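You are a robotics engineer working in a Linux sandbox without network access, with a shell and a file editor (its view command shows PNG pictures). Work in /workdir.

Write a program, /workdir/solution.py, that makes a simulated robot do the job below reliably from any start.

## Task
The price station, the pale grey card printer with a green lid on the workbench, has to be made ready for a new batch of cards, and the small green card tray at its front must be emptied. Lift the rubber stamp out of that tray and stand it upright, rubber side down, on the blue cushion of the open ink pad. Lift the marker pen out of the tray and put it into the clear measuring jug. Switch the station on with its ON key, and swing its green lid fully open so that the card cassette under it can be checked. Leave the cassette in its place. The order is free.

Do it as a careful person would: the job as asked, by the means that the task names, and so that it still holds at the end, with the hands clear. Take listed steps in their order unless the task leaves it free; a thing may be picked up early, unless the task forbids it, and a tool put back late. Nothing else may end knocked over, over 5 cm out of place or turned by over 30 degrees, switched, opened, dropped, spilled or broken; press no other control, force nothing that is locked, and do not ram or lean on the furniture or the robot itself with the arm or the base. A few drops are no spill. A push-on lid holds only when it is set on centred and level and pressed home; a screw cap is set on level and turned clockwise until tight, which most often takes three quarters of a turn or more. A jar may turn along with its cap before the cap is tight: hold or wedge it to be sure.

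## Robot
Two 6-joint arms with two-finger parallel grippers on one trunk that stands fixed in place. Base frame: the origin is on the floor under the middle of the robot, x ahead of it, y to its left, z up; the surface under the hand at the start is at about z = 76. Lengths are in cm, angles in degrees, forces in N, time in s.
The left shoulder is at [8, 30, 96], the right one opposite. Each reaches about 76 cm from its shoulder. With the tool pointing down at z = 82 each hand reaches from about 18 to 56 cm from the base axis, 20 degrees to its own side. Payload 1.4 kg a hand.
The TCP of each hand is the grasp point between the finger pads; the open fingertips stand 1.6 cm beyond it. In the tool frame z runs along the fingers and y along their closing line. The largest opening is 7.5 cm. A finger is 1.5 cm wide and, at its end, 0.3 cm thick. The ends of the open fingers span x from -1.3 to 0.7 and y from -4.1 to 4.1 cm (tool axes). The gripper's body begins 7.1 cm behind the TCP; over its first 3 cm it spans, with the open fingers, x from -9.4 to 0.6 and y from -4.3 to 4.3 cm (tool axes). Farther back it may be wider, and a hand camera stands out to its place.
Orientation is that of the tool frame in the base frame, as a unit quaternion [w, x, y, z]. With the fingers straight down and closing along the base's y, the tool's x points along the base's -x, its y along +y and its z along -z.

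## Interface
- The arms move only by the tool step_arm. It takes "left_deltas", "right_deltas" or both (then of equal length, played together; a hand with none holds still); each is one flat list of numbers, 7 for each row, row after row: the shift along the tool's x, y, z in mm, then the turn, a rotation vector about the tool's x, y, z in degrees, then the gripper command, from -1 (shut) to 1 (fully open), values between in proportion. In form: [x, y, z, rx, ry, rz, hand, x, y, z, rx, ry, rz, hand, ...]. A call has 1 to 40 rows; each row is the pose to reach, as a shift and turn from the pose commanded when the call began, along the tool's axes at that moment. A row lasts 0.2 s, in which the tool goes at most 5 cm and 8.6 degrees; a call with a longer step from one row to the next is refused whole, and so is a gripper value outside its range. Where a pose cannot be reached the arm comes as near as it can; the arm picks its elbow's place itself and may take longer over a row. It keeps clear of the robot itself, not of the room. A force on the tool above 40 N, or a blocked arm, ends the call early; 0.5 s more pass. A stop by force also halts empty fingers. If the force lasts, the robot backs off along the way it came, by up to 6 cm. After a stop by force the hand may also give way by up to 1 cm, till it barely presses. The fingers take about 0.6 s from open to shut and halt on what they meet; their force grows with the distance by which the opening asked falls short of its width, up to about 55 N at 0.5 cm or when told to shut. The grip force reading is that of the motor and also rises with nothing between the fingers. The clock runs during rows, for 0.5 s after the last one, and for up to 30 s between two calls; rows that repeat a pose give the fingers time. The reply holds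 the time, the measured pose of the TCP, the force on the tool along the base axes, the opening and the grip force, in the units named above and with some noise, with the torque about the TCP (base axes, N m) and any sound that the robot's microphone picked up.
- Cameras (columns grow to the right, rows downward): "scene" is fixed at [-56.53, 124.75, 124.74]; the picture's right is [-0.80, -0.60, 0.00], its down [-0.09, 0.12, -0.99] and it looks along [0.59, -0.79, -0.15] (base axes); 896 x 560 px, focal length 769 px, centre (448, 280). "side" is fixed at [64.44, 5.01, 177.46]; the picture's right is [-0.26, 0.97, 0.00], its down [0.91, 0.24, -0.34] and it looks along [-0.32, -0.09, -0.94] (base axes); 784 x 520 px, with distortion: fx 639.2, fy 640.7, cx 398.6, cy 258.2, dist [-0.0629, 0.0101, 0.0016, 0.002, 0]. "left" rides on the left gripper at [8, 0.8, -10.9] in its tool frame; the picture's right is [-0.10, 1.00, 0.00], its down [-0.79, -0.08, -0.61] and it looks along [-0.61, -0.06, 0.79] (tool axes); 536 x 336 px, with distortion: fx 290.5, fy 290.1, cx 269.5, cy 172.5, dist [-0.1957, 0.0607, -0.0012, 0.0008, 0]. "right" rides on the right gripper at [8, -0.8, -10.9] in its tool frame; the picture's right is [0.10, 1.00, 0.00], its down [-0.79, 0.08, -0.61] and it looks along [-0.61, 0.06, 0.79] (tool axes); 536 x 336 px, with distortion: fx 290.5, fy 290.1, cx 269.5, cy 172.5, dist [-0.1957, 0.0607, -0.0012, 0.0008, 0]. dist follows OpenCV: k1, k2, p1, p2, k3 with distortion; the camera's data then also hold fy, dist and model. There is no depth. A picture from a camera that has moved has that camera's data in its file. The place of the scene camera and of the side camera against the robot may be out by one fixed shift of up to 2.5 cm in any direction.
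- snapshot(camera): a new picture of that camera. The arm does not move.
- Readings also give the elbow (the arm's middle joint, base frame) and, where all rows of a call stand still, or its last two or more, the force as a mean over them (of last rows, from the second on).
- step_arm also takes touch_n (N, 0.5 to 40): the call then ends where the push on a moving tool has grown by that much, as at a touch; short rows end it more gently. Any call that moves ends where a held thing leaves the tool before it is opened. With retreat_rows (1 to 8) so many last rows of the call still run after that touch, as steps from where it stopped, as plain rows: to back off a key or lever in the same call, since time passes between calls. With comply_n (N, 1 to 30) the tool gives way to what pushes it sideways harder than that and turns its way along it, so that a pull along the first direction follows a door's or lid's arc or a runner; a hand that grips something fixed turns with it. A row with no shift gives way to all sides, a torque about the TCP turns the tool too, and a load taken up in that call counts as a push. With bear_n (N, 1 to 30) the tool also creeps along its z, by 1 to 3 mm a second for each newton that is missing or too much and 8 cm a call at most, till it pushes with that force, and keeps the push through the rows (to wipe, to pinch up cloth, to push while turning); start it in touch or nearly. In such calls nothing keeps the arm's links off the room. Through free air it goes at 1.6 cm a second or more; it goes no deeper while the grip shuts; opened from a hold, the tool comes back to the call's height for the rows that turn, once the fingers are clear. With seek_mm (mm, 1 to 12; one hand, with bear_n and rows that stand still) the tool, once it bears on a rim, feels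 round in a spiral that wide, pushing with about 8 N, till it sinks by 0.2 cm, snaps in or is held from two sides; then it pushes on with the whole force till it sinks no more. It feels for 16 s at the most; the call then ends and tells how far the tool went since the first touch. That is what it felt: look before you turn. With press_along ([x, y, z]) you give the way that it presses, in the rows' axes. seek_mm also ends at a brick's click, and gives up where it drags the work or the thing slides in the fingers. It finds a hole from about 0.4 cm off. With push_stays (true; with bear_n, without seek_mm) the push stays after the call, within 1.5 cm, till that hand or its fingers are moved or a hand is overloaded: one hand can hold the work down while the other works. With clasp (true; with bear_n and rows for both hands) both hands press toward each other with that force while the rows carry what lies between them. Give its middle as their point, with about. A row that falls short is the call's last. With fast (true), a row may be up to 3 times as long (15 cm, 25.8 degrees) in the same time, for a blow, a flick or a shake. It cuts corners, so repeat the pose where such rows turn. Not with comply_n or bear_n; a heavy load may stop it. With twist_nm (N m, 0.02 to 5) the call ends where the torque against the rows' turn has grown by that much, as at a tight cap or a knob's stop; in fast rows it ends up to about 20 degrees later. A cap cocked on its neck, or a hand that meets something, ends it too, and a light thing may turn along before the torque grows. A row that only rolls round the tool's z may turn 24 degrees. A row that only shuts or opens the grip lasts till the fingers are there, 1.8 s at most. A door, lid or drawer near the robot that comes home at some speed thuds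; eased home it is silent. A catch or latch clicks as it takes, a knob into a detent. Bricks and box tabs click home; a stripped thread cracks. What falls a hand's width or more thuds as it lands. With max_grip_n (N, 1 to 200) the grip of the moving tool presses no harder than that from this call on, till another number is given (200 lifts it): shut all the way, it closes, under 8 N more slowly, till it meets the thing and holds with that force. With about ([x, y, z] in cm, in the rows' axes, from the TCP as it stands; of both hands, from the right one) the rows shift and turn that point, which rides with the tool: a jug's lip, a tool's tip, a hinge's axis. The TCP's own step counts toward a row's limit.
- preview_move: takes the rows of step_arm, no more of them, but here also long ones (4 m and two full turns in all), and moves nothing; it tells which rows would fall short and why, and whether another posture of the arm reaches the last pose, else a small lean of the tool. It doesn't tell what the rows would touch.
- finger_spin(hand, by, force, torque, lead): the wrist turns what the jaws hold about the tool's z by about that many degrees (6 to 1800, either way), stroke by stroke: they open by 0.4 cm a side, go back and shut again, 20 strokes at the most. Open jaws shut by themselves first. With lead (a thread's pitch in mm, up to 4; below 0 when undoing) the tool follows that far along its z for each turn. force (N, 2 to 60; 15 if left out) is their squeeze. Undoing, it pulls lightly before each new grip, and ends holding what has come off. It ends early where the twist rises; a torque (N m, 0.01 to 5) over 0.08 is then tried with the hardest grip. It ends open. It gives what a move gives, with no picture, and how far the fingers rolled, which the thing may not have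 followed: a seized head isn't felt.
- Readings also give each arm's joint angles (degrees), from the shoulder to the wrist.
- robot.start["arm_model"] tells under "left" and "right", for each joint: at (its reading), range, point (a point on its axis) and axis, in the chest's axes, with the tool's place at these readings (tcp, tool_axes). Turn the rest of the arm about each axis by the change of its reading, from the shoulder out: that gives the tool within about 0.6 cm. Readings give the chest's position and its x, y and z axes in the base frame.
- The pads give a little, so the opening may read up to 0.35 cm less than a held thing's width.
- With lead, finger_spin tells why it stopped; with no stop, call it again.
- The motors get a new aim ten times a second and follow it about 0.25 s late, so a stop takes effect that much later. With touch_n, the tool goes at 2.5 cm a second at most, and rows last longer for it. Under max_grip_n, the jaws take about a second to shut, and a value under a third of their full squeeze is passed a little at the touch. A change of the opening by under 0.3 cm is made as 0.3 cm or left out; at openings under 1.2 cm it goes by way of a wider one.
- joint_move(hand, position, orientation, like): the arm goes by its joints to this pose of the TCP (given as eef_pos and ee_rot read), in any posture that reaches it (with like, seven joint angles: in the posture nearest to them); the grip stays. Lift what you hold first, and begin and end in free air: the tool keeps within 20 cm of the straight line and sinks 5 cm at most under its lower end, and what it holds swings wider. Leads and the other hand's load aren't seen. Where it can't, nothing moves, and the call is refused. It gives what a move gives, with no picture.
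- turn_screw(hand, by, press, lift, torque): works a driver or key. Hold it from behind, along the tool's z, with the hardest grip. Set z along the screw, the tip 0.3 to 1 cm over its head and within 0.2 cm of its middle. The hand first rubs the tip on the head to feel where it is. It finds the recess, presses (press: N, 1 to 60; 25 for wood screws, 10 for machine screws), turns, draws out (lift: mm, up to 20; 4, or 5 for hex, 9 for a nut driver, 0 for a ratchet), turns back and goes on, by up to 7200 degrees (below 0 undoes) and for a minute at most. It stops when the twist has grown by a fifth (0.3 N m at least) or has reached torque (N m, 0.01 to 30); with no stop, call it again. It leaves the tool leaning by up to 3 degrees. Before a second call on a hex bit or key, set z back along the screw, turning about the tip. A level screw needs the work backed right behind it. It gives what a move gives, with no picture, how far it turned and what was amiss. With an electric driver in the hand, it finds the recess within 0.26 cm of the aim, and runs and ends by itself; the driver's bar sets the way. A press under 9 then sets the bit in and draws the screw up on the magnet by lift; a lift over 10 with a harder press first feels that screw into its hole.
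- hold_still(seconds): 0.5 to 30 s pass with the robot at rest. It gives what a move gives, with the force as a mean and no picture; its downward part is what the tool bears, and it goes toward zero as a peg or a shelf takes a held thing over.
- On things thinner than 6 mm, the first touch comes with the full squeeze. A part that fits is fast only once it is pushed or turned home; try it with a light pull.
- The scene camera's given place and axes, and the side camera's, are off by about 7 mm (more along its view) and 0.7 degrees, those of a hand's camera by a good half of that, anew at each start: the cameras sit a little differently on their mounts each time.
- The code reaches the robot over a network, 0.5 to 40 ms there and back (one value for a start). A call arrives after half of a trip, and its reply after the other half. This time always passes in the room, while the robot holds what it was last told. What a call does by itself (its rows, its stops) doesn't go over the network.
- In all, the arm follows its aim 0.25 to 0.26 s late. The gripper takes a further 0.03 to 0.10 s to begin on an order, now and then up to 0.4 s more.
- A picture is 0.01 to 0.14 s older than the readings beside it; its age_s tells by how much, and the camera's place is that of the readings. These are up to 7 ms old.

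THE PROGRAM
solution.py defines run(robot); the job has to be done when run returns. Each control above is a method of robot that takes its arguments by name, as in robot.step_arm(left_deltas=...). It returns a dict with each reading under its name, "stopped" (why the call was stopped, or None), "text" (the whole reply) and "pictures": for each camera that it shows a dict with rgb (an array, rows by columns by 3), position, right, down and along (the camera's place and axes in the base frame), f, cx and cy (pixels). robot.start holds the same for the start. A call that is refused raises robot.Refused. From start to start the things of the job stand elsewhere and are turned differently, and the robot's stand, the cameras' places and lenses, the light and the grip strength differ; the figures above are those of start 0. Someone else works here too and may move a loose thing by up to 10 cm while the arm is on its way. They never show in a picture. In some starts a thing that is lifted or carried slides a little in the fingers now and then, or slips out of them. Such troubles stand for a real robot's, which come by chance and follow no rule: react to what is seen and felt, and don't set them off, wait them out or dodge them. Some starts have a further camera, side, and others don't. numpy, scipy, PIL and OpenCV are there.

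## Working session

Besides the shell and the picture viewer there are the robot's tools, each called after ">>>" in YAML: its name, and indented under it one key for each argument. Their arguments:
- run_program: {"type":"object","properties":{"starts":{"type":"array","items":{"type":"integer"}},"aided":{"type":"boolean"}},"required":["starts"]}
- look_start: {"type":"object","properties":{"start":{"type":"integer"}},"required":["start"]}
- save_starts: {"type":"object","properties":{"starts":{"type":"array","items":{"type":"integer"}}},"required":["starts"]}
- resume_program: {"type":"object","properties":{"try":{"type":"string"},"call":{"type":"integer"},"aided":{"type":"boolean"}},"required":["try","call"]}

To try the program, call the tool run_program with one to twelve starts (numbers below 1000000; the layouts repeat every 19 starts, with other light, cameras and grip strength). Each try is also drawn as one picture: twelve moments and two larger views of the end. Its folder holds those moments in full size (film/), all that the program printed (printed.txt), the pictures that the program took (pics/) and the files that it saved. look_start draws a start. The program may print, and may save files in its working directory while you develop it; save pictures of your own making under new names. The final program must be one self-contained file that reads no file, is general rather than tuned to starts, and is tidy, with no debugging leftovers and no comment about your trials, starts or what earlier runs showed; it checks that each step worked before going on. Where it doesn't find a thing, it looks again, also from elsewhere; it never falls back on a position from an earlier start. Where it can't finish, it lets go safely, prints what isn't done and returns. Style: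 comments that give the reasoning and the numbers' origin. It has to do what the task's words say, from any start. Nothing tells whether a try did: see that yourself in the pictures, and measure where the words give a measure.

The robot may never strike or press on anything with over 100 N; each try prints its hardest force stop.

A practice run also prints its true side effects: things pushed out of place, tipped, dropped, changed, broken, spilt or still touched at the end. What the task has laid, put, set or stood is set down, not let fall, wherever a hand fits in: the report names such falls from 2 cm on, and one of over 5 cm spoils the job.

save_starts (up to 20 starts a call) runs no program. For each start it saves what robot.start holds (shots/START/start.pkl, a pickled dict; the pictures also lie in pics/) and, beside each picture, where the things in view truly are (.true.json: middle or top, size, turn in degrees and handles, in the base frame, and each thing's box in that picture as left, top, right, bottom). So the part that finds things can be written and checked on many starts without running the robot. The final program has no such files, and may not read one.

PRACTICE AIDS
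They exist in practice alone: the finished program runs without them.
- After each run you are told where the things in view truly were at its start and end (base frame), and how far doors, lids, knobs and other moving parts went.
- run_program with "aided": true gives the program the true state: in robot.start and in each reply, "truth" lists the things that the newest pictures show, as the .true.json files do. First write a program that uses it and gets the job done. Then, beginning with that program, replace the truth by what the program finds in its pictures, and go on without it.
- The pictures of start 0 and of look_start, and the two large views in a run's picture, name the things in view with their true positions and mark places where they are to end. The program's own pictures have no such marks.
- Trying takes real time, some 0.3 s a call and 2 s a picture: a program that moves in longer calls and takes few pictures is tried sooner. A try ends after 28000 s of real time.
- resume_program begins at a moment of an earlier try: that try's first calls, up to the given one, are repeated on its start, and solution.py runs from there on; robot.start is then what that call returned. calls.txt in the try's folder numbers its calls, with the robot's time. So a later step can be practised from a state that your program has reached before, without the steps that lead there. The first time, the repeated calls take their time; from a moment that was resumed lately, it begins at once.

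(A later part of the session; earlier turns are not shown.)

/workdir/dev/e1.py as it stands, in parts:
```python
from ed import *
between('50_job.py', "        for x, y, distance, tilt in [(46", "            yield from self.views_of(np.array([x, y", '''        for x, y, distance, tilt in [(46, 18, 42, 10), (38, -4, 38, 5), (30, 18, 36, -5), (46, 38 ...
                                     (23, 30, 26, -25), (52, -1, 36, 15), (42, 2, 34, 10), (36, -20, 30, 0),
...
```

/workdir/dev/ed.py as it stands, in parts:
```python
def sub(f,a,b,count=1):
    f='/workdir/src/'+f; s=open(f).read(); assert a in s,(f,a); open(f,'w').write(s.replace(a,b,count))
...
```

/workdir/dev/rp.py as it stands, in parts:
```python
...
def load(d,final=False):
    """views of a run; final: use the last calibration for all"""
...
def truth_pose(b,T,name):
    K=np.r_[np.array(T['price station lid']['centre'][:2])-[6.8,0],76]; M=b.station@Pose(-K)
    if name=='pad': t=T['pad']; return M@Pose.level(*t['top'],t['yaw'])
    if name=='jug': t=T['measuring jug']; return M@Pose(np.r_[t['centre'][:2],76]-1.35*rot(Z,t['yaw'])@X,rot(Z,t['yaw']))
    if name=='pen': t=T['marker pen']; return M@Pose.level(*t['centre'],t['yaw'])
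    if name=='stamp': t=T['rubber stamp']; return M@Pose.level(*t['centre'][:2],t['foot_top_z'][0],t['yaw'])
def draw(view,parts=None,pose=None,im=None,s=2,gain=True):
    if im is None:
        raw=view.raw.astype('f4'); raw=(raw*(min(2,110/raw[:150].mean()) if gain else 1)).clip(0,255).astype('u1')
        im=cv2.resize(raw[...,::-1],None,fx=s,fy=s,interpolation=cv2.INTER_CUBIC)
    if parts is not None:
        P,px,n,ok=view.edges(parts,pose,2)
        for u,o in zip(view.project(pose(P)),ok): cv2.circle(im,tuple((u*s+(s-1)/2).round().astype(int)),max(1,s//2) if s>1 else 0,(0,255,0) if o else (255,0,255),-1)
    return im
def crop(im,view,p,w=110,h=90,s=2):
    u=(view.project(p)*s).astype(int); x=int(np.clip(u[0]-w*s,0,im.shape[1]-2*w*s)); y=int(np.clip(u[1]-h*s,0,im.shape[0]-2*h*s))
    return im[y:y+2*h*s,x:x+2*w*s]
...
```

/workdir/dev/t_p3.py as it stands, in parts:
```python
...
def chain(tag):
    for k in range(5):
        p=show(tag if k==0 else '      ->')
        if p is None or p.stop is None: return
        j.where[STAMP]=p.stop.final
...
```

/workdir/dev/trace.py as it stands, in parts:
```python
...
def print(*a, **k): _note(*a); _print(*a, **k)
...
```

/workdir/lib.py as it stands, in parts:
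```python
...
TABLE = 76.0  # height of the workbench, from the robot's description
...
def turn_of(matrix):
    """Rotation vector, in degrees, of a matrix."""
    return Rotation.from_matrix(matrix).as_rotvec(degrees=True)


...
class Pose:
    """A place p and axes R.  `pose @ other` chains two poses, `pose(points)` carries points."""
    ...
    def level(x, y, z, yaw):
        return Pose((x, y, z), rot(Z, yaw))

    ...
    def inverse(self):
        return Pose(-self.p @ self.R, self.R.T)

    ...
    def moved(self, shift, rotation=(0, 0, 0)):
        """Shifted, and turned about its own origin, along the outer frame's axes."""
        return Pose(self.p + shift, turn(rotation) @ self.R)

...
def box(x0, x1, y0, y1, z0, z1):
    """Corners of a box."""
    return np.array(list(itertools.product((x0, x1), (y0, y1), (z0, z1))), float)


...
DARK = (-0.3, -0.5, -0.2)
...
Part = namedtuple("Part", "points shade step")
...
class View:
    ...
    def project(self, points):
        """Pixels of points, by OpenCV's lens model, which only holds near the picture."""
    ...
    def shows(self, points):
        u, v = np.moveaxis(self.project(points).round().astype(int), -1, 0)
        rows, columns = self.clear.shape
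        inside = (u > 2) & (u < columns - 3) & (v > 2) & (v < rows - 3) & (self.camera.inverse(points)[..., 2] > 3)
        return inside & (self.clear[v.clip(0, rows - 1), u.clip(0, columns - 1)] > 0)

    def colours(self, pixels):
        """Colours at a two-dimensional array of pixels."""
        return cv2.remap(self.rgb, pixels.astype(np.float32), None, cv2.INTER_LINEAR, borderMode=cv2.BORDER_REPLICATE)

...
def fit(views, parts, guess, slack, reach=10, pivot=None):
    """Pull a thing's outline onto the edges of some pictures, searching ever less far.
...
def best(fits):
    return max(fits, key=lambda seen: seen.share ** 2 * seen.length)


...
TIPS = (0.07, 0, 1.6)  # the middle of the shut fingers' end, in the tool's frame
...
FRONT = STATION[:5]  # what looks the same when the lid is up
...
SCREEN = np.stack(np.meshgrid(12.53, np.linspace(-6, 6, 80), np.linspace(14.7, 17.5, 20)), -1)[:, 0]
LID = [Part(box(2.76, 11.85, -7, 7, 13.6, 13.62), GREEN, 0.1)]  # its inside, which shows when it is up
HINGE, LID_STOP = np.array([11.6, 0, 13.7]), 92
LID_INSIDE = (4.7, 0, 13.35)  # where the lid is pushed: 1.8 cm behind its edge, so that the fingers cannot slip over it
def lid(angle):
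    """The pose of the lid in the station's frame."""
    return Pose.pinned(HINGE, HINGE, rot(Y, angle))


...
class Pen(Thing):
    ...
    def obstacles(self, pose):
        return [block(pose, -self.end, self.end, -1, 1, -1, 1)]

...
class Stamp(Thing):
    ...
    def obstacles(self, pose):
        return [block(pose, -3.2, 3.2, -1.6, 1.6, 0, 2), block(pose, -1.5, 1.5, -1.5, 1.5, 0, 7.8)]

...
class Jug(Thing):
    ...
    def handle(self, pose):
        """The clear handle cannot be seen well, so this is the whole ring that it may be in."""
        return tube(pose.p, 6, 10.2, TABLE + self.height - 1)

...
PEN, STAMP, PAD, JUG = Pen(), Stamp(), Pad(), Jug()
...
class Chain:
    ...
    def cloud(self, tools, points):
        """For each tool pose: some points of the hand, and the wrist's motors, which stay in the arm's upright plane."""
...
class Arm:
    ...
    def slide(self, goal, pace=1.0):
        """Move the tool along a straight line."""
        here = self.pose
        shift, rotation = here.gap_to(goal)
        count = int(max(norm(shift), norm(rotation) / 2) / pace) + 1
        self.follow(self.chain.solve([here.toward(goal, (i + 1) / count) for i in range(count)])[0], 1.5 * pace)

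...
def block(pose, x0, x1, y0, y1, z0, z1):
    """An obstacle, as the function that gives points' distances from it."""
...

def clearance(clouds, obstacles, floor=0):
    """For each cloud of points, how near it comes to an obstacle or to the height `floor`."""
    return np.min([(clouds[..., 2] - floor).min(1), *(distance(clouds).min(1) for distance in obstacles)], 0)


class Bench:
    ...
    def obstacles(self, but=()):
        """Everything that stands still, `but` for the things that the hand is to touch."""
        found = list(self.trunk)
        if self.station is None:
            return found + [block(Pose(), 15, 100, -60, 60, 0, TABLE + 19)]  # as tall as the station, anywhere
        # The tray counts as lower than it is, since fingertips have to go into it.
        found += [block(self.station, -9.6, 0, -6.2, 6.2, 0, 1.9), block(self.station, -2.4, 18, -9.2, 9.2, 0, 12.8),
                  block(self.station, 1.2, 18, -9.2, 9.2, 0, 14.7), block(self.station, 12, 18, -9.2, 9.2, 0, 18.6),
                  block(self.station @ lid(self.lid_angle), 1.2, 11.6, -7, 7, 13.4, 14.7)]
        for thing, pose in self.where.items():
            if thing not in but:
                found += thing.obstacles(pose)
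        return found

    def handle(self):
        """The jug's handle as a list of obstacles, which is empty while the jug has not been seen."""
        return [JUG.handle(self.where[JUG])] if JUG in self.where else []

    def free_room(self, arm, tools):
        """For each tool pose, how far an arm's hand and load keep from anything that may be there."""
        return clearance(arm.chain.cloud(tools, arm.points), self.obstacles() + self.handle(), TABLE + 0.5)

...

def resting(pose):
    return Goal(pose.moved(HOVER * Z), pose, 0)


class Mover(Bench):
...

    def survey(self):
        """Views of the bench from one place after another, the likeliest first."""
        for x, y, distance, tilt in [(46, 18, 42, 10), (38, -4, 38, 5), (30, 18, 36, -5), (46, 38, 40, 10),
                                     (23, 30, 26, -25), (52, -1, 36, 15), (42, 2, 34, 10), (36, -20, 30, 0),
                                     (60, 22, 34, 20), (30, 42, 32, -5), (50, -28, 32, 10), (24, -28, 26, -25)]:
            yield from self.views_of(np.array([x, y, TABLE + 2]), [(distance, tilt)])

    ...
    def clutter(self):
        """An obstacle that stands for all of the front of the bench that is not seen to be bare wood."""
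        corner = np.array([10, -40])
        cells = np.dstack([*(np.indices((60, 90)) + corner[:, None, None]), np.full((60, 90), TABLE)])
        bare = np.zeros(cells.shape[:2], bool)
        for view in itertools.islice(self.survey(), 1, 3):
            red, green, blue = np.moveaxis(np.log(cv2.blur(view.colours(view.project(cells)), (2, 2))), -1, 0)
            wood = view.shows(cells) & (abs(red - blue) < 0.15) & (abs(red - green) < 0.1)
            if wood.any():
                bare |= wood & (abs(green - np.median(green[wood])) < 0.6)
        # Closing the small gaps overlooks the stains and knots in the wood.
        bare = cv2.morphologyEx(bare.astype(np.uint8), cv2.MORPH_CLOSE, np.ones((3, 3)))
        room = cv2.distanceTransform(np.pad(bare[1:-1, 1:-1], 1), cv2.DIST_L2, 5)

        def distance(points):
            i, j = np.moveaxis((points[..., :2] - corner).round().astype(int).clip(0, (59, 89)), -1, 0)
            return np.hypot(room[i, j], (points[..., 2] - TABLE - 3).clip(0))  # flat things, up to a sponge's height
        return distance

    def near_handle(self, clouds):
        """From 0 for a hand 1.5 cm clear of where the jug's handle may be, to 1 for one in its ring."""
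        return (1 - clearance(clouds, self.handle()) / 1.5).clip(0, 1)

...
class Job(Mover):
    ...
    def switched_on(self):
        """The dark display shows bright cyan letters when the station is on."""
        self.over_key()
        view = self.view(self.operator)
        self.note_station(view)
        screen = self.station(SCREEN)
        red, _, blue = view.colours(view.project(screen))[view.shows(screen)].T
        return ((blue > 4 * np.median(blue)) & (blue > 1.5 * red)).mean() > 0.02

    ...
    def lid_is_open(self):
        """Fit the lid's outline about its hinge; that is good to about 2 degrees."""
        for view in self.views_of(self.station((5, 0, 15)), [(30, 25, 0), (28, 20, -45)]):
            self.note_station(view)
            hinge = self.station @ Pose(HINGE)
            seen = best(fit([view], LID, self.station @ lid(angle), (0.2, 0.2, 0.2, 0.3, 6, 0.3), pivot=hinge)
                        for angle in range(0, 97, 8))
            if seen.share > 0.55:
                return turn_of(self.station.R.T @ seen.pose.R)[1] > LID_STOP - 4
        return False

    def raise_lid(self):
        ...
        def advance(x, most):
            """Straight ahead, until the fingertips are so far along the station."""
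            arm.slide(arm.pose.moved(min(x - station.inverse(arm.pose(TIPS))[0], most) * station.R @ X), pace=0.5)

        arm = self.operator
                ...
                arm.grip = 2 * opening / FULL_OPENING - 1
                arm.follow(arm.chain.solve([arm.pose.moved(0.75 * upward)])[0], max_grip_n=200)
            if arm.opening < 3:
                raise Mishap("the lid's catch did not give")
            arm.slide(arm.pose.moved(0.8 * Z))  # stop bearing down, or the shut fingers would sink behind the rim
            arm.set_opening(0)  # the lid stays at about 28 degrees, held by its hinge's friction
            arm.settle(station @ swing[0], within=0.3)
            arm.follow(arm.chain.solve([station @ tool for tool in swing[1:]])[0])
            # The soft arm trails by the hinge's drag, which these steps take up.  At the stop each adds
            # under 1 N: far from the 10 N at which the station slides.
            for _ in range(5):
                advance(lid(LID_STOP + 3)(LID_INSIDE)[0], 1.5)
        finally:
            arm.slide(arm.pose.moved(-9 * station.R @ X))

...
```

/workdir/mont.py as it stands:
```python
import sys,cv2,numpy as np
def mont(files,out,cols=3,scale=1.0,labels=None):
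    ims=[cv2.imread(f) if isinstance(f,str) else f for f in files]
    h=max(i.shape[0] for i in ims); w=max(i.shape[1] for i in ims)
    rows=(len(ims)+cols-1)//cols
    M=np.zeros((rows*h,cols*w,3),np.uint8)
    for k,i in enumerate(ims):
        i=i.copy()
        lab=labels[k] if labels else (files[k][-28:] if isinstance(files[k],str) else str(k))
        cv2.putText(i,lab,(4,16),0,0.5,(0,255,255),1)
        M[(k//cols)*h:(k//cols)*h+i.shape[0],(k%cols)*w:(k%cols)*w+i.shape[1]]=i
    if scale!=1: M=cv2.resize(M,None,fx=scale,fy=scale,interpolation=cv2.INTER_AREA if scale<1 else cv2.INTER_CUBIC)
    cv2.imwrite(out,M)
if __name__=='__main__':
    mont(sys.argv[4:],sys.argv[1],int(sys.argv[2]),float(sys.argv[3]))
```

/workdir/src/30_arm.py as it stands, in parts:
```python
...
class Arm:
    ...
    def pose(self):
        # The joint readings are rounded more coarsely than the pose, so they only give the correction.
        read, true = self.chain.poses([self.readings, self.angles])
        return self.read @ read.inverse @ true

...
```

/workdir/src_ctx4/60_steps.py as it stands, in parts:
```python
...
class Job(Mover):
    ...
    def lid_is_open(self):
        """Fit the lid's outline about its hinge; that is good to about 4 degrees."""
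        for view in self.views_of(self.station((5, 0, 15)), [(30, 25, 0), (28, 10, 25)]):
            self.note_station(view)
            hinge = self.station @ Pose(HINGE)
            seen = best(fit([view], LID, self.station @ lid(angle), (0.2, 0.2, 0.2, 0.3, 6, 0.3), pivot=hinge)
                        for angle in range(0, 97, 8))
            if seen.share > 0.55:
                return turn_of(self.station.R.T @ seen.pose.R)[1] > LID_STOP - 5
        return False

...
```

```bash
cd /workdir/dev; for s in 19 21 22 23 24 25 26; do echo "== $s"; grep -E "station|lid|raised|on |arrived|Look|False False" ../runs/027_start$s/trace.txt | sed 's/rubber stamp/S/; s/ink pad/P/; s/marker pen/M/; s/measuring jug/J/; s/False False/-/; s/spot //' | grep -v "^Done" | tr '\n' ';' | cut -c1-900; echo; done
cat > t_lid2.py <<'EOF'
from rp import *
ims=[];lab=[]
for d in sys.argv[1:]:
    b,V=load(d); tr=[l.split() for l in open(f'/workdir/runs/{d}/trace.txt')]
    k=[i for i,l in enumerate(tr) if l[1:2]==['raised']][0]
    i=int(tr[k+1][2][1:]); v=V[i]; S2=Pose.level(*map(float,tr[k+1][3:7])); hinge=S2@Pose(HINGE)
    seen=best(fit([v],LID,S2@lid(an),(.2,.2,.2,.3,6,.3),pivot=hinge) for an in range(0,97,8))
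    im=draw(v,LID,seen.pose); im=draw(v,FRONT,S2,im); ims.append(crop(im,v,S2((5,0,15)),130,100)); lab.append(d[4:]+' %.1f'%turn_of(S2.R.T@seen.pose.R)[1])
mont(ims,'/workdir/v/a.png',3,1,labels=lab)
EOF
python3 t_lid2.py 027_start24 026_start17 027_start20 027_start26 026_start5 027_start19
```

```text
== 19
43 arrived M False -7.3 -24.4 3.1;80 J v14 -;84 arrived M False -12.4 -17.9 0.5;100 J v17 -;117 arrived M True 0.4 -0.3 5.6;121 P v21 -;125 arrived S False 7.1 -26.0 0.7;137 P v24 -;154 arrived S True -0.2 -0.6 -0.4;159 station v28 54.9 -11.8 76.1 0.2;159 on False 0;165 station v29 54.9 -11.7 76.1 0.2;165 on True 1;168 station v30 54.7 -12.0 76.1 -0.2;168 lid False;172 station v31 55.0 -11.8 76.1 -0.1;189 raised;192 station v32 54.9 -11.9 75.9 -0.1;192 lid True;196 arrived M True 0.2 -0.2 5.9;199 arrived S True -0.2 -0.6 -0.5;

== 21
39 P v7 -;46 arrived M False -2.7 -35.7 3.1;79 J v15 -;83 arrived M False -7.5 -32.2 0.8;99 J v18 -;117 arrived M True -0.2 -0.7 6.4;121 P v22 -;125 arrived S False -39.1 14.7 0.9;139 P v25 -;160 arrived S True -0.5 0.2 0.1;165 station v29 54.5 -11.9 76.0 0.9;165 on False 0;171 station v30 54.5 -11.9 76.1 0.8;171 on True 1;174 station v31 54.3 -12.1 76.2 0.4;174 lid False;178 station v32 54.2 -12.0 76.2 0.5;196 raised;199 station v33 54.4 -12.1 76.0 0.6;199 lid True;203 arrived M True -0.1 -0.7 6.4;206 arrived S True -0.6 0.2 0.0;

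== 22
46 J v9 -;50 arrived M False 5.1 -31.4 3.4;82 arrived M False -0.3 -33.2 1.1;95 J v18 -;112 arrived M True 0.3 0.0 5.7;116 P v22 -;119 arrived S False 17.4 -11.7 0.6;142 arrived S True 0.3 0.7 -0.7;146 station v28 54.8 -11.8 76.1 0.4;146 on False 0;152 station v29 54.7 -11.9 76.1 0.3;152 on False 1;158 station v30 54.8 -11.8 76.2 0.4;158 on True 2;161 station v31 54.5 -11.9 76.2 0.1;161 lid False;165 station v32 54.8 -11.8 76.1 0.1;184 raised;187 station v33 54.6 -11.9 76.0 0.0;187 lid True;191 arrived M True 0.5 0.0 5.6;195 arrived S True 0.2 0.4 -0.5;

== 23
39 P v7 -;43 P v8 -;51 arrived M False -6.9 -34.6 3.0;86 J v16 -;89 arrived M False -12.1 -32.8 0.4;105 J v19 -;123 arrived M True 0.9 -0.8 7.3;127 P v23 -;131 arrived S False 27.3 -37.6 1.0;147 P v26 -;163 arrived S True 0.6 0.5 -0.5;168 station v30 54.9 -7.1 75.7 -0.9;168 on False 0;174 station v31 54.9 -7.2 75.7 -0.9;174 on True 1;177 station v32 55.0 -7.5 76.0 -1.2;177 lid False;181 station v33 55.0 -7.0 75.9 -0.6;199 raised;202 station v34 55.2 -7.4 75.8 -1.2;202 lid True;206 arrived M True 0.5 -0.6 7.0;209 arrived S True 0.6 0.5 -0.6;

== 24
46 J v9 -;50 arrived M False -5.9 -27.3 3.5;88 J v16 -;92 arrived M False -10.6 -20.0 1.1;104 J v19 -;122 arrived M True 0.5 -0.1 5.6;126 P v23 -;130 arrived S False -37.3 -13.9 1.1;159 arrived S True 0.3 -0.4 -0.4;164 station v29 61.3 -16.3 76.6 1.6;164 on False 0;172 station v30 61.2 -16.5 76.4 1.3;172 on False 1;178 station v31 61.2 -16.6 76.4 1.2;178 on True 2;181 station v32 60.8 -16.5 76.3 1.2;181 lid False;185 station v33 60.9 -16.5 76.3 1.4;203 raised;206 station v34 60.9 -16.4 76.1 1.3;206 lid False;210 station v35 61.0 -16.5 76.3 0.3;228 raised;231 station v36 60.9 -16.4 76.2 1.2;231 lid True;235 arrived M True 0.2 0.0 5.9;238 arrived S True 0.2 -0.5 -0.5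;

== 25
43 arrived M False -3.2 -21.4 3.1;81 arrived M False -17.4 5.3 0.4;97 J v16 -;116 arrived M True 0.2 -0.6 5.5;120 P v20 -;123 arrived S False -14.0 -15.0 0.4;134 P v23 -;150 arrived S True 0.0 -0.4 -0.3;154 station v27 55.7 -17.4 75.7 -1.5;154 on False 0;160 station v28 55.7 -17.3 75.8 -1.4;160 on True 1;163 station v29 55.7 -17.7 75.8 -1.7;163 lid False;167 station v30 55.6 -17.3 75.8 -1.7;185 raised;188 station v31 55.9 -17.7 75.7 -1.7;188 lid True;192 arrived M True 0.3 -0.6 5.5;196 arrived S True 0.1 -0.5 -0.4;

== 26
39 P v7 -;46 arrived M False -4.1 -40.0 3.2;80 J v15 -;84 arrived M False -9.1 -36.6 1.0;Looking again: the left arm was stopped: stopped in row 7 (left hand): the held thing left the tool; the commanded pose is now the measured one.;102 J v18 -;106 arrived M False -6.9 -31.6 1.1;121 J v21 -;138 arrived M True 1.7 0.1 6.5;142 P v25 -;146 arrived S False -5.5 -40.3 0.8;161 P v28 -;183 arrived S True -0.1 -0.2 -0.4;188 station v32 54.6 -12.1 76.2 1.1;188 on False 0;194 station v33 54.6 -12.0 76.3 1.2;194 on True 1;197 station v34 54.4 -12.0 76.3 0.8;197 lid False;201 station v35 54.5 -12.2 76.2 0.6;219 raised;222 station v36 54.4 -12.0 76.1 0.8;222 lid True;226 arrived M True 1.8 0.1 6.4;229 arrived S True -0.1 -0.3 -0.4;
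```

View /workdir/v/a.png

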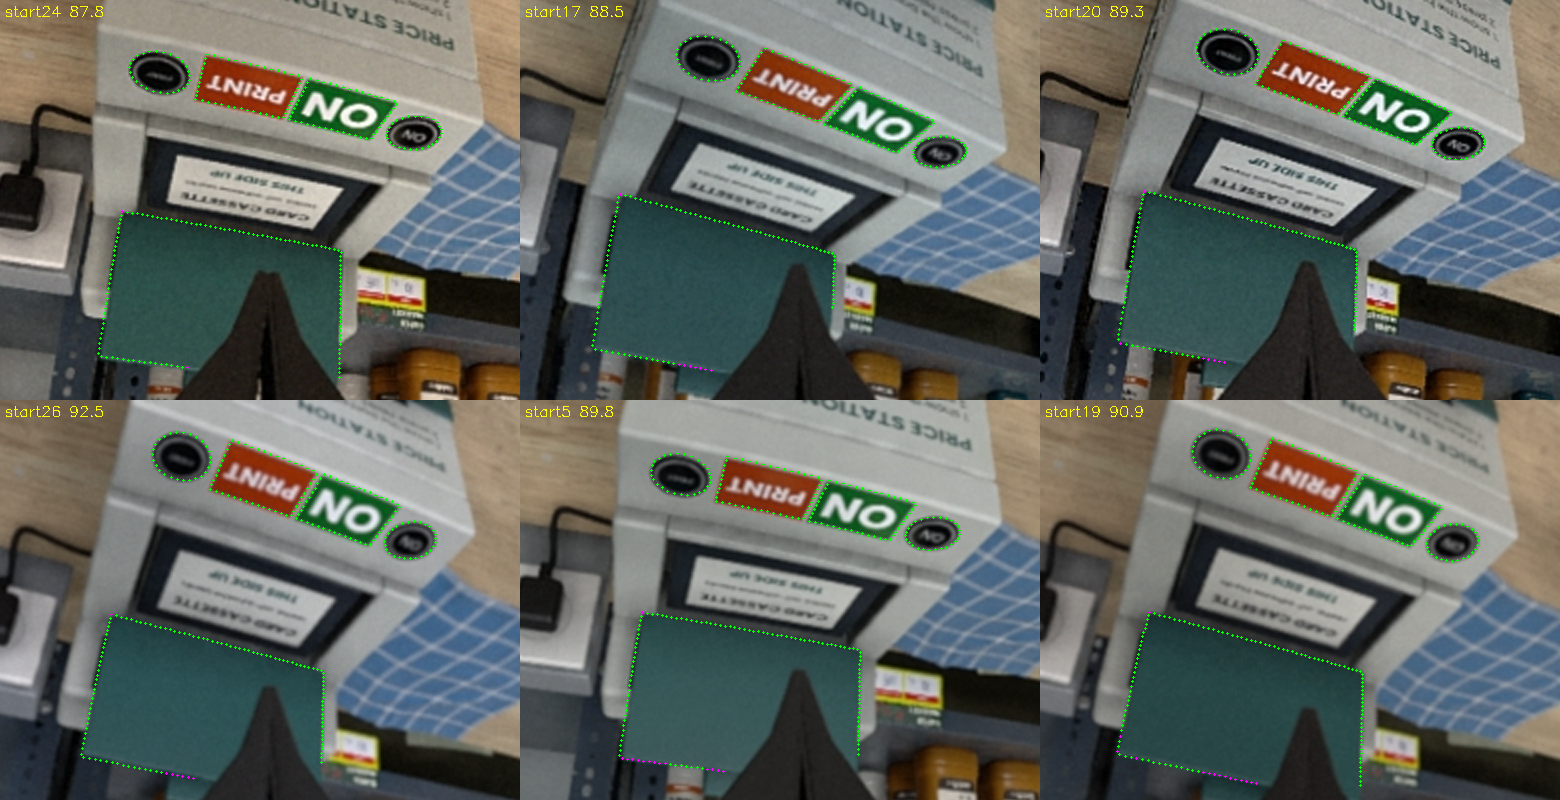

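```bash
cd /workdir/dev; cat > t_on.py <<'EOF'
from rp import *
ims=[];lab=[]
for d in sys.argv[1:]:
    b,V=load(d); tr=[l.split() for l in open(f'/workdir/runs/{d}/trace.txt')]; row=[]
    for k,l in enumerate(tr):
        if l[1:2]==['on']:
            v=V[int(tr[k-1][2][1:])]; S=Pose.level(*map(float,tr[k-1][3:7])); sc=S(SCREEN); sh=v.shows(sc)
            r,g,bl=v.colours(v.project(sc))[sh].T; br=bl>4*np.median(bl)
            row.append('%s sh%.2f br%.3f %.3f/%.3f/%.3f'%(l[2][0],sh.mean(),br.mean(),*[(br&(bl>q*r)).mean() for q in(1.5,2,2.5)]))
            if l[2]=='True' or l[3]=='0':
                im=draw(v,[Part(box(12.53,12.53,-6,6,14.7,17.5),DARK,9)],S); ims.append(crop(im,v,S((12.5,0,16)),66,40)); lab.append(d[9:]+l[2][0])
    print(d,' | '.join(row))
mont(ims[:30],'/workdir/v/a.png',6,1,labels=lab[:30])
EOF
python3 t_on.py $(cd ../runs; ls -d 026_* 027_* 025_* 014_*)
```

```text
014_start10 F sh0.72 br0.000 0.000/0.000/0.000 | T sh0.79 br0.286 0.286/0.235/0.088
014_start11 F sh0.71 br0.000 0.000/0.000/0.000 | T sh0.77 br0.245 0.240/0.121/0.042
014_start5 F sh0.87 br0.000 0.000/0.000/0.000 | F sh0.89 br0.000 0.000/0.000/0.000 | F sh1.00 br0.000 0.000/0.000/0.000 | F sh1.00 br0.000 0.000/0.000/0.000 | T sh0.98 br0.295 0.295/0.281/0.178
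014_start7 F sh0.79 br0.000 0.000/0.000/0.000 | T sh0.74 br0.261 0.261/0.210/0.064
014_start8 F sh0.88 br0.000 0.000/0.000/0.000 | T sh0.85 br0.288 0.288/0.276/0.181
014_start9 F sh0.82 br0.000 0.000/0.000/0.000 | F sh0.76 br0.000 0.000/0.000/0.000 | T sh0.80 br0.268 0.268/0.240/0.115
025_start12 F sh0.98 br0.000 0.000/0.000/0.000 | T sh0.90 br0.243 0.243/0.217/0.111
025_start13 F sh0.99 br0.000 0.000/0.000/0.000 | T sh0.99 br0.272 0.272/0.258/0.138
025_start14 F sh0.94 br0.000 0.000/0.000/0.000 | T sh0.92 br0.271 0.271/0.267/0.169
025_start15 F sh0.79 br0.000 0.000/0.000/0.000 | T sh0.86 br0.236 0.223/0.086/0.004
026_start12 F sh0.98 br0.000 0.000/0.000/0.000 | T sh0.91 br0.244 0.244/0.209/0.111
026_start16 F sh0.95 br0.000 0.000/0.000/0.000 | T sh0.96 br0.264 0.264/0.243/0.111
026_start17 F sh0.94 br0.000 0.000/0.000/0.000 | T sh0.90 br0.254 0.254/0.163/0.050
026_start18 F sh0.84 br0.000 0.000/0.000/0.000 | T sh0.77 br0.274 0.274/0.263/0.164
026_start5 F sh0.96 br0.000 0.000/0.000/0.000 | F sh1.00 br0.000 0.000/0.000/0.000 | T sh1.00 br0.267 0.267/0.253/0.148
026_start8 F sh1.00 br0.000 0.000/0.000/0.000 | T sh0.97 br0.276 0.276/0.265/0.154
027_start19 F sh0.94 br0.000 0.000/0.000/0.000 | T sh0.94 br0.274 0.274/0.217/0.070
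027_start20 F sh0.81 br0.000 0.000/0.000/0.000 | T sh0.98 br0.240 0.240/0.196/0.090
027_start21 F sh0.87 br0.000 0.000/0.000/0.000 | T sh0.91 br0.278 0.278/0.263/0.148
027_start22 F sh0.89 br0.000 0.000/0.000/0.000 | F sh0.82 br0.000 0.000/0.000/0.000 | T sh0.87 br0.275 0.275/0.272/0.175
027_start23 F sh0.90 br0.000 0.000/0.000/0.000 | T sh0.90 br0.270 0.270/0.244/0.132
027_start24 F sh0.80 br0.000 0.000/0.000/0.000 | F sh1.00 br0.000 0.000/0.000/0.000 | T sh1.00 br0.273 0.273/0.271/0.185
027_start25 F sh0.96 br0.000 0.000/0.000/0.000 | T sh0.96 br0.232 0.223/0.103/0.025
027_start26 F sh0.96 br0.000 0.000/0.000/0.000 | T sh0.91 br0.292 0.292/0.284/0.148
```

View /workdir/v/a.png

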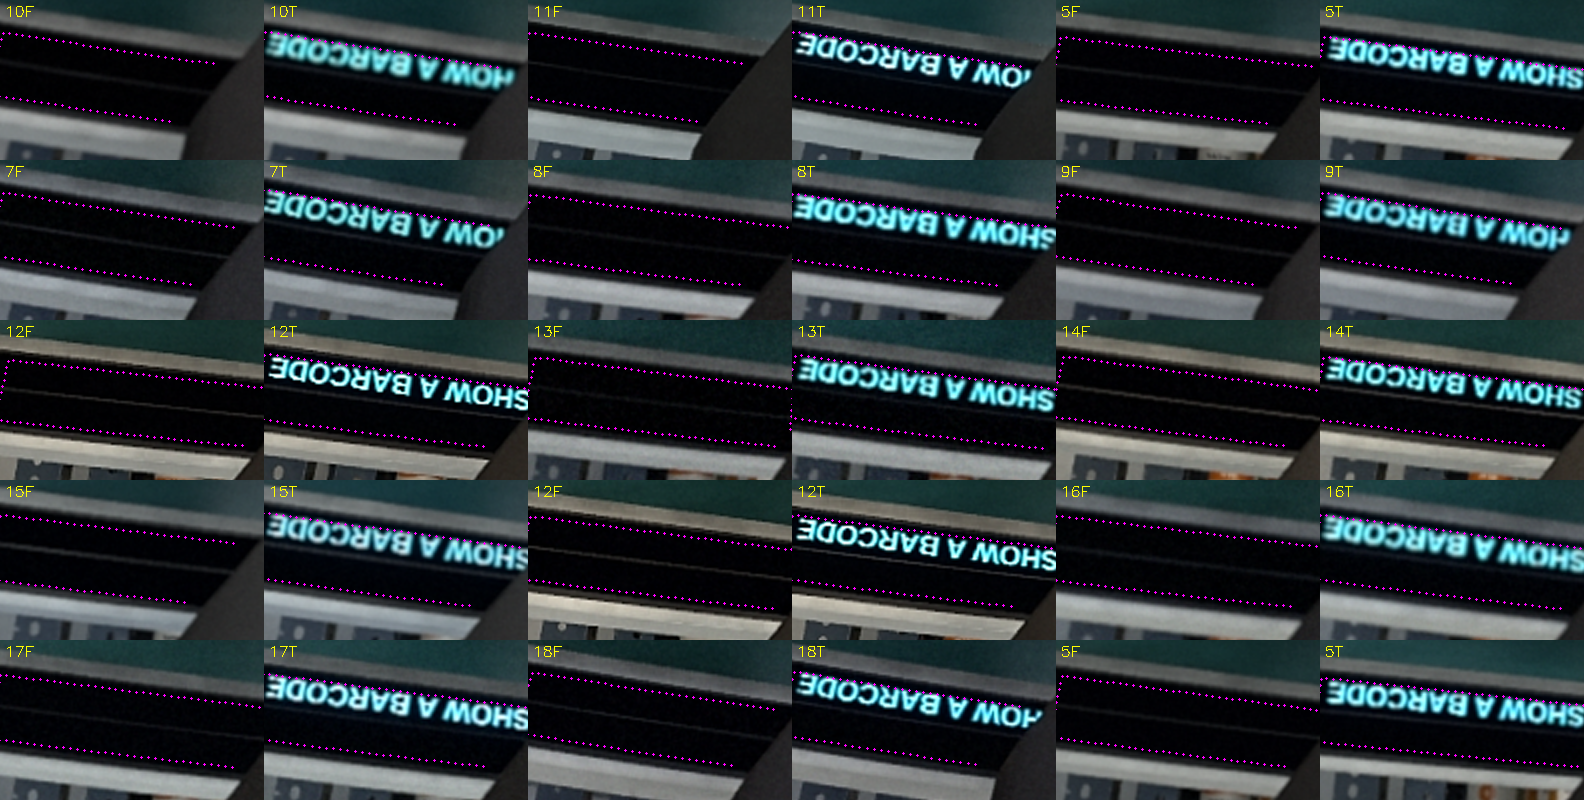

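```bash
cd /workdir/dev; python3 - <<'EOF'
import pickle,glob,re
for d in sorted(glob.glob('/workdir/runs/02[67]_*')):
    L=pickle.load(open(d+'/log.pkl','rb')); tr=[l.split() for l in open(d+'/trace.txt')]
    marks=[(int(l[0]),l[1]+(l[2][0] if l[1] in('on','lid') else '')) for l in tr if l[0].isdigit() and l[1] in('on','lid','raised','lowered')]
    for n,k,kw,r in L['calls']:
        for l in r['text'].split('\n'):
            if 'heard' in l: marks.append((n-.5,'<'+re.sub(r'heard:? ?','',l)[:60]+'>'))
    print(d[-11:],' '.join(m for n,m in sorted(marks)))
EOF
```

```text
026_start12 lowered lowered lowered onF <click> onT lidF raised lidT
026_start16 lowered lowered lowered onF <click> onT lidF raised lidT
026_start17 lowered lowered lowered onF <click> onT lidF raised lidT
026_start18 lowered lowered lowered onF <click> onT lidF raised lidT
/026_start5 lowered lowered lowered onF <click> onF <click> onT lidF raised lidT
/026_start8 lowered lowered lowered onF <click> onT lidF raised lidT
027_start19 lowered lowered lowered onF <click> onT lidF raised lidT
027_start20 lowered lowered onF <click> onT lidF raised lidT
027_start21 lowered lowered lowered onF <click> onT lidF raised lidT
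027_start22 lowered lowered lowered onF <click> onF <click> onT lidF raised lidT
027_start23 lowered lowered lowered onF <click> onT lidF raised lidT
027_start24 lowered lowered lowered onF <click> onF <click> onT lidF raised lidF raised lidT
027_start25 lowered lowered lowered onF <click> onT lidF raised lidT
027_start26 lowered lowered lowered onF <click> onT lidF raised lidT
```

```bash
cd /workdir/dev; cat > /tmp/e3.py <<'EOF'
import sys; sys.path.insert(0,'/workdir/dev')
from ed import *
# unseen jug
sub('40_world.py','''    def handle(self):
        """The jug's handle as a list of obstacles, which is empty while the jug has not been seen."""
        return [JUG.handle(self.where[JUG])] if JUG in self.where else []
''','''    def maybe_jug(self):
        """An obstacle for where the jug's handle may be, or the whole jug as long as it has not been seen."""
        return JUG.handle(self.where[JUG]) if JUG in self.where else anywhere(JUG.height)
''')
sub('40_world.py','''        return clearance(arm.chain.cloud(tools, arm.points), self.obstacles() + self.handle(), TABLE + 0.5)''',
'''        return clearance(arm.chain.cloud(tools, arm.points), [*self.obstacles(), self.maybe_jug()], TABLE + 0.5)''')
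sub('40_world.py','''            return found + [block(Pose(), 15, 100, -60, 60, 0, TABLE + 19)]  # as tall as the station, anywhere
''','''            return found + [anywhere(19)]  # as tall as the station
''')
sub('40_world.py','''def clearance(clouds''','''def anywhere(height):
    """An obstacle for a thing of some height that may stand anywhere on the bench."""
    return block(Pose(), 15, 100, -60, 60, 0, TABLE + height)


def clearance(clouds''')
sub('50_job.py','clearance(clouds, self.handle())','clearance(clouds, [self.maybe_jug()])')
# survey
sub('50_job.py','''    def survey(self):
        """Views of the bench from one place after another, the likeliest first."""
        for x, y, distance, tilt in [(46, 18, 42, 10), (38, -4, 38, 5), (30, 18, 36, -5), (46, 38, 40, 10),
                                     (23, 30, 26, -25), (52, -1, 36, 15), (42, 2, 34, 10), (36, -20, 30, 0),
                                     (60, 22, 34, 20), (30, 42, 32, -5), (50, -28, 32, 10), (24, -28, 26, -25)]:
''','''    def survey(self, spots=SURVEY):
        """Views of the bench from one place after another."""
        for x, y, distance, tilt in spots:
''')
sub('50_job.py','for view in itertools.islice(self.survey(), 1, 3):','for view in self.survey(FOREGROUND):')
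sub('50_job.py','''

def resting(pose):''','''# Views as (x, y, distance, tilt).  Together they overlap over all of the bench that a hand reaches, middle first.
FOREGROUND = [(38, -4, 38, 5), (30, 18, 36, -5)]
SURVEY = [(46, 18, 42, 10), *FOREGROUND, (46, 38, 40, 10), (23, 30, 26, -25), (52, -1, 36, 15), (42, 2, 34, 10),
          (36, -20, 30, 0), (60, 22, 34, 20), (30, 42, 32, -5), (50, -28, 32, 10), (24, -28, 26, -25)]


def resting(pose):''')
# lid
sub('60_steps.py','''            """Straight ahead, until the fingertips are so far along the station."""
            arm.slide(arm.pose.moved(min(x - station.inverse(arm.pose(TIPS))[0], most) * station.R @ X), pace=0.5)
''','''            """A step toward where the fingertips are so far along the station; gives how far they went."""
            start = station.inverse(arm.pose(TIPS))[0]
            arm.slide(arm.pose.moved(min(x - start, most) * station.R @ X), pace=0.5)
            return station.inverse(arm.pose(TIPS))[0] - start
''')
sub('60_steps.py','''            # The soft arm trails by the hinge's drag, which these steps take up.  At the stop each adds
            # under 1 N: far from the 10 N at which the station slides.
            for _ in range(5):
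                advance(lid(LID_STOP + 3)(LID_INSIDE)[0], 1.5)
''','''            # The soft arm trails by the hinge's drag, so step on until the lid gives no more.
            # A step against the stop adds 1 N, and it takes about 10 N to slide the station.
            for _ in range(8):
                if advance(lid(LID_STOP + 8)(LID_INSIDE)[0], 0.5) < 0.15:
                    break
''')
sub('60_steps.py','that is good to about 2 degrees','that is good to about 3 degrees')
sub('60_steps.py','> LID_STOP - 4','> LID_STOP - 5')
sub('60_steps.py','''shows bright cyan letters when the station is on."""''','''shows bright cyan letters when the station is on; they cover a quarter of it."""''')
sub('60_steps.py','.mean() > 0.02','.mean() > 0.1')
EOF
python3 /tmp/e3.py; cd ..; ./build.sh; grep -n "onward\|self.aim\|return seen\|Refused" lib.py; awk 'length>120{print FILENAME":"FNR": "length}' src/*.py | tr '\n' ' '; python3 -m pyflakes lib.py 2>&1 | head; python3 -m pycodestyle --version 2>&1 | head -1
```

```text
637:        self.aim = self.angles
665:    def follow(self, postures, pace=1.0, onward=False, **options):
670:        With `onward` they are reckoned from the last call's end, which gives up a lead put on by it.
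672:        rows = self.sweep([*postures, postures[-1]], pace, self.aim if onward else self.angles)
673:        self.aim, poses = rows[-1], self.chain.poses(rows - self.errors)
762:        return seen
1480:    except (Mishap, Unfinished, robot.Refused) as reason:
src/25_shapes.py:10: 129 src/25_shapes.py:131: 124 src/25_shapes.py:141: 129 src/25_shapes.py:144: 136 src/25_shapes.py:145: 121 src/25_shapes.py:162: 133 src/25_shapes.py:221: 137 src/30_arm.py:48: 121 src/30_arm.py:51: 136 src/30_arm.py:54: 121 src/30_arm.py:60: 128 src/40_world.py:101: 121 src/40_world.py:145: 126 src/40_world.py:168: 127 src/50_job.py:31: 130 src/50_job.py:44: 124 src/50_job.py:143: 127 src/50_job.py:160: 121 src/50_job.py:187: 130 src/50_job.py:203: 129 src/50_job.py:228: 126 src/50_job.py:251: 125 src/60_steps.py:14: 126 src/60_steps.py:60: 124 src/60_steps.py:160: 123 src/60_steps.py:161: 137 
python3.13: No module named pyflakes
python3.13: No module named pycodestyle
```

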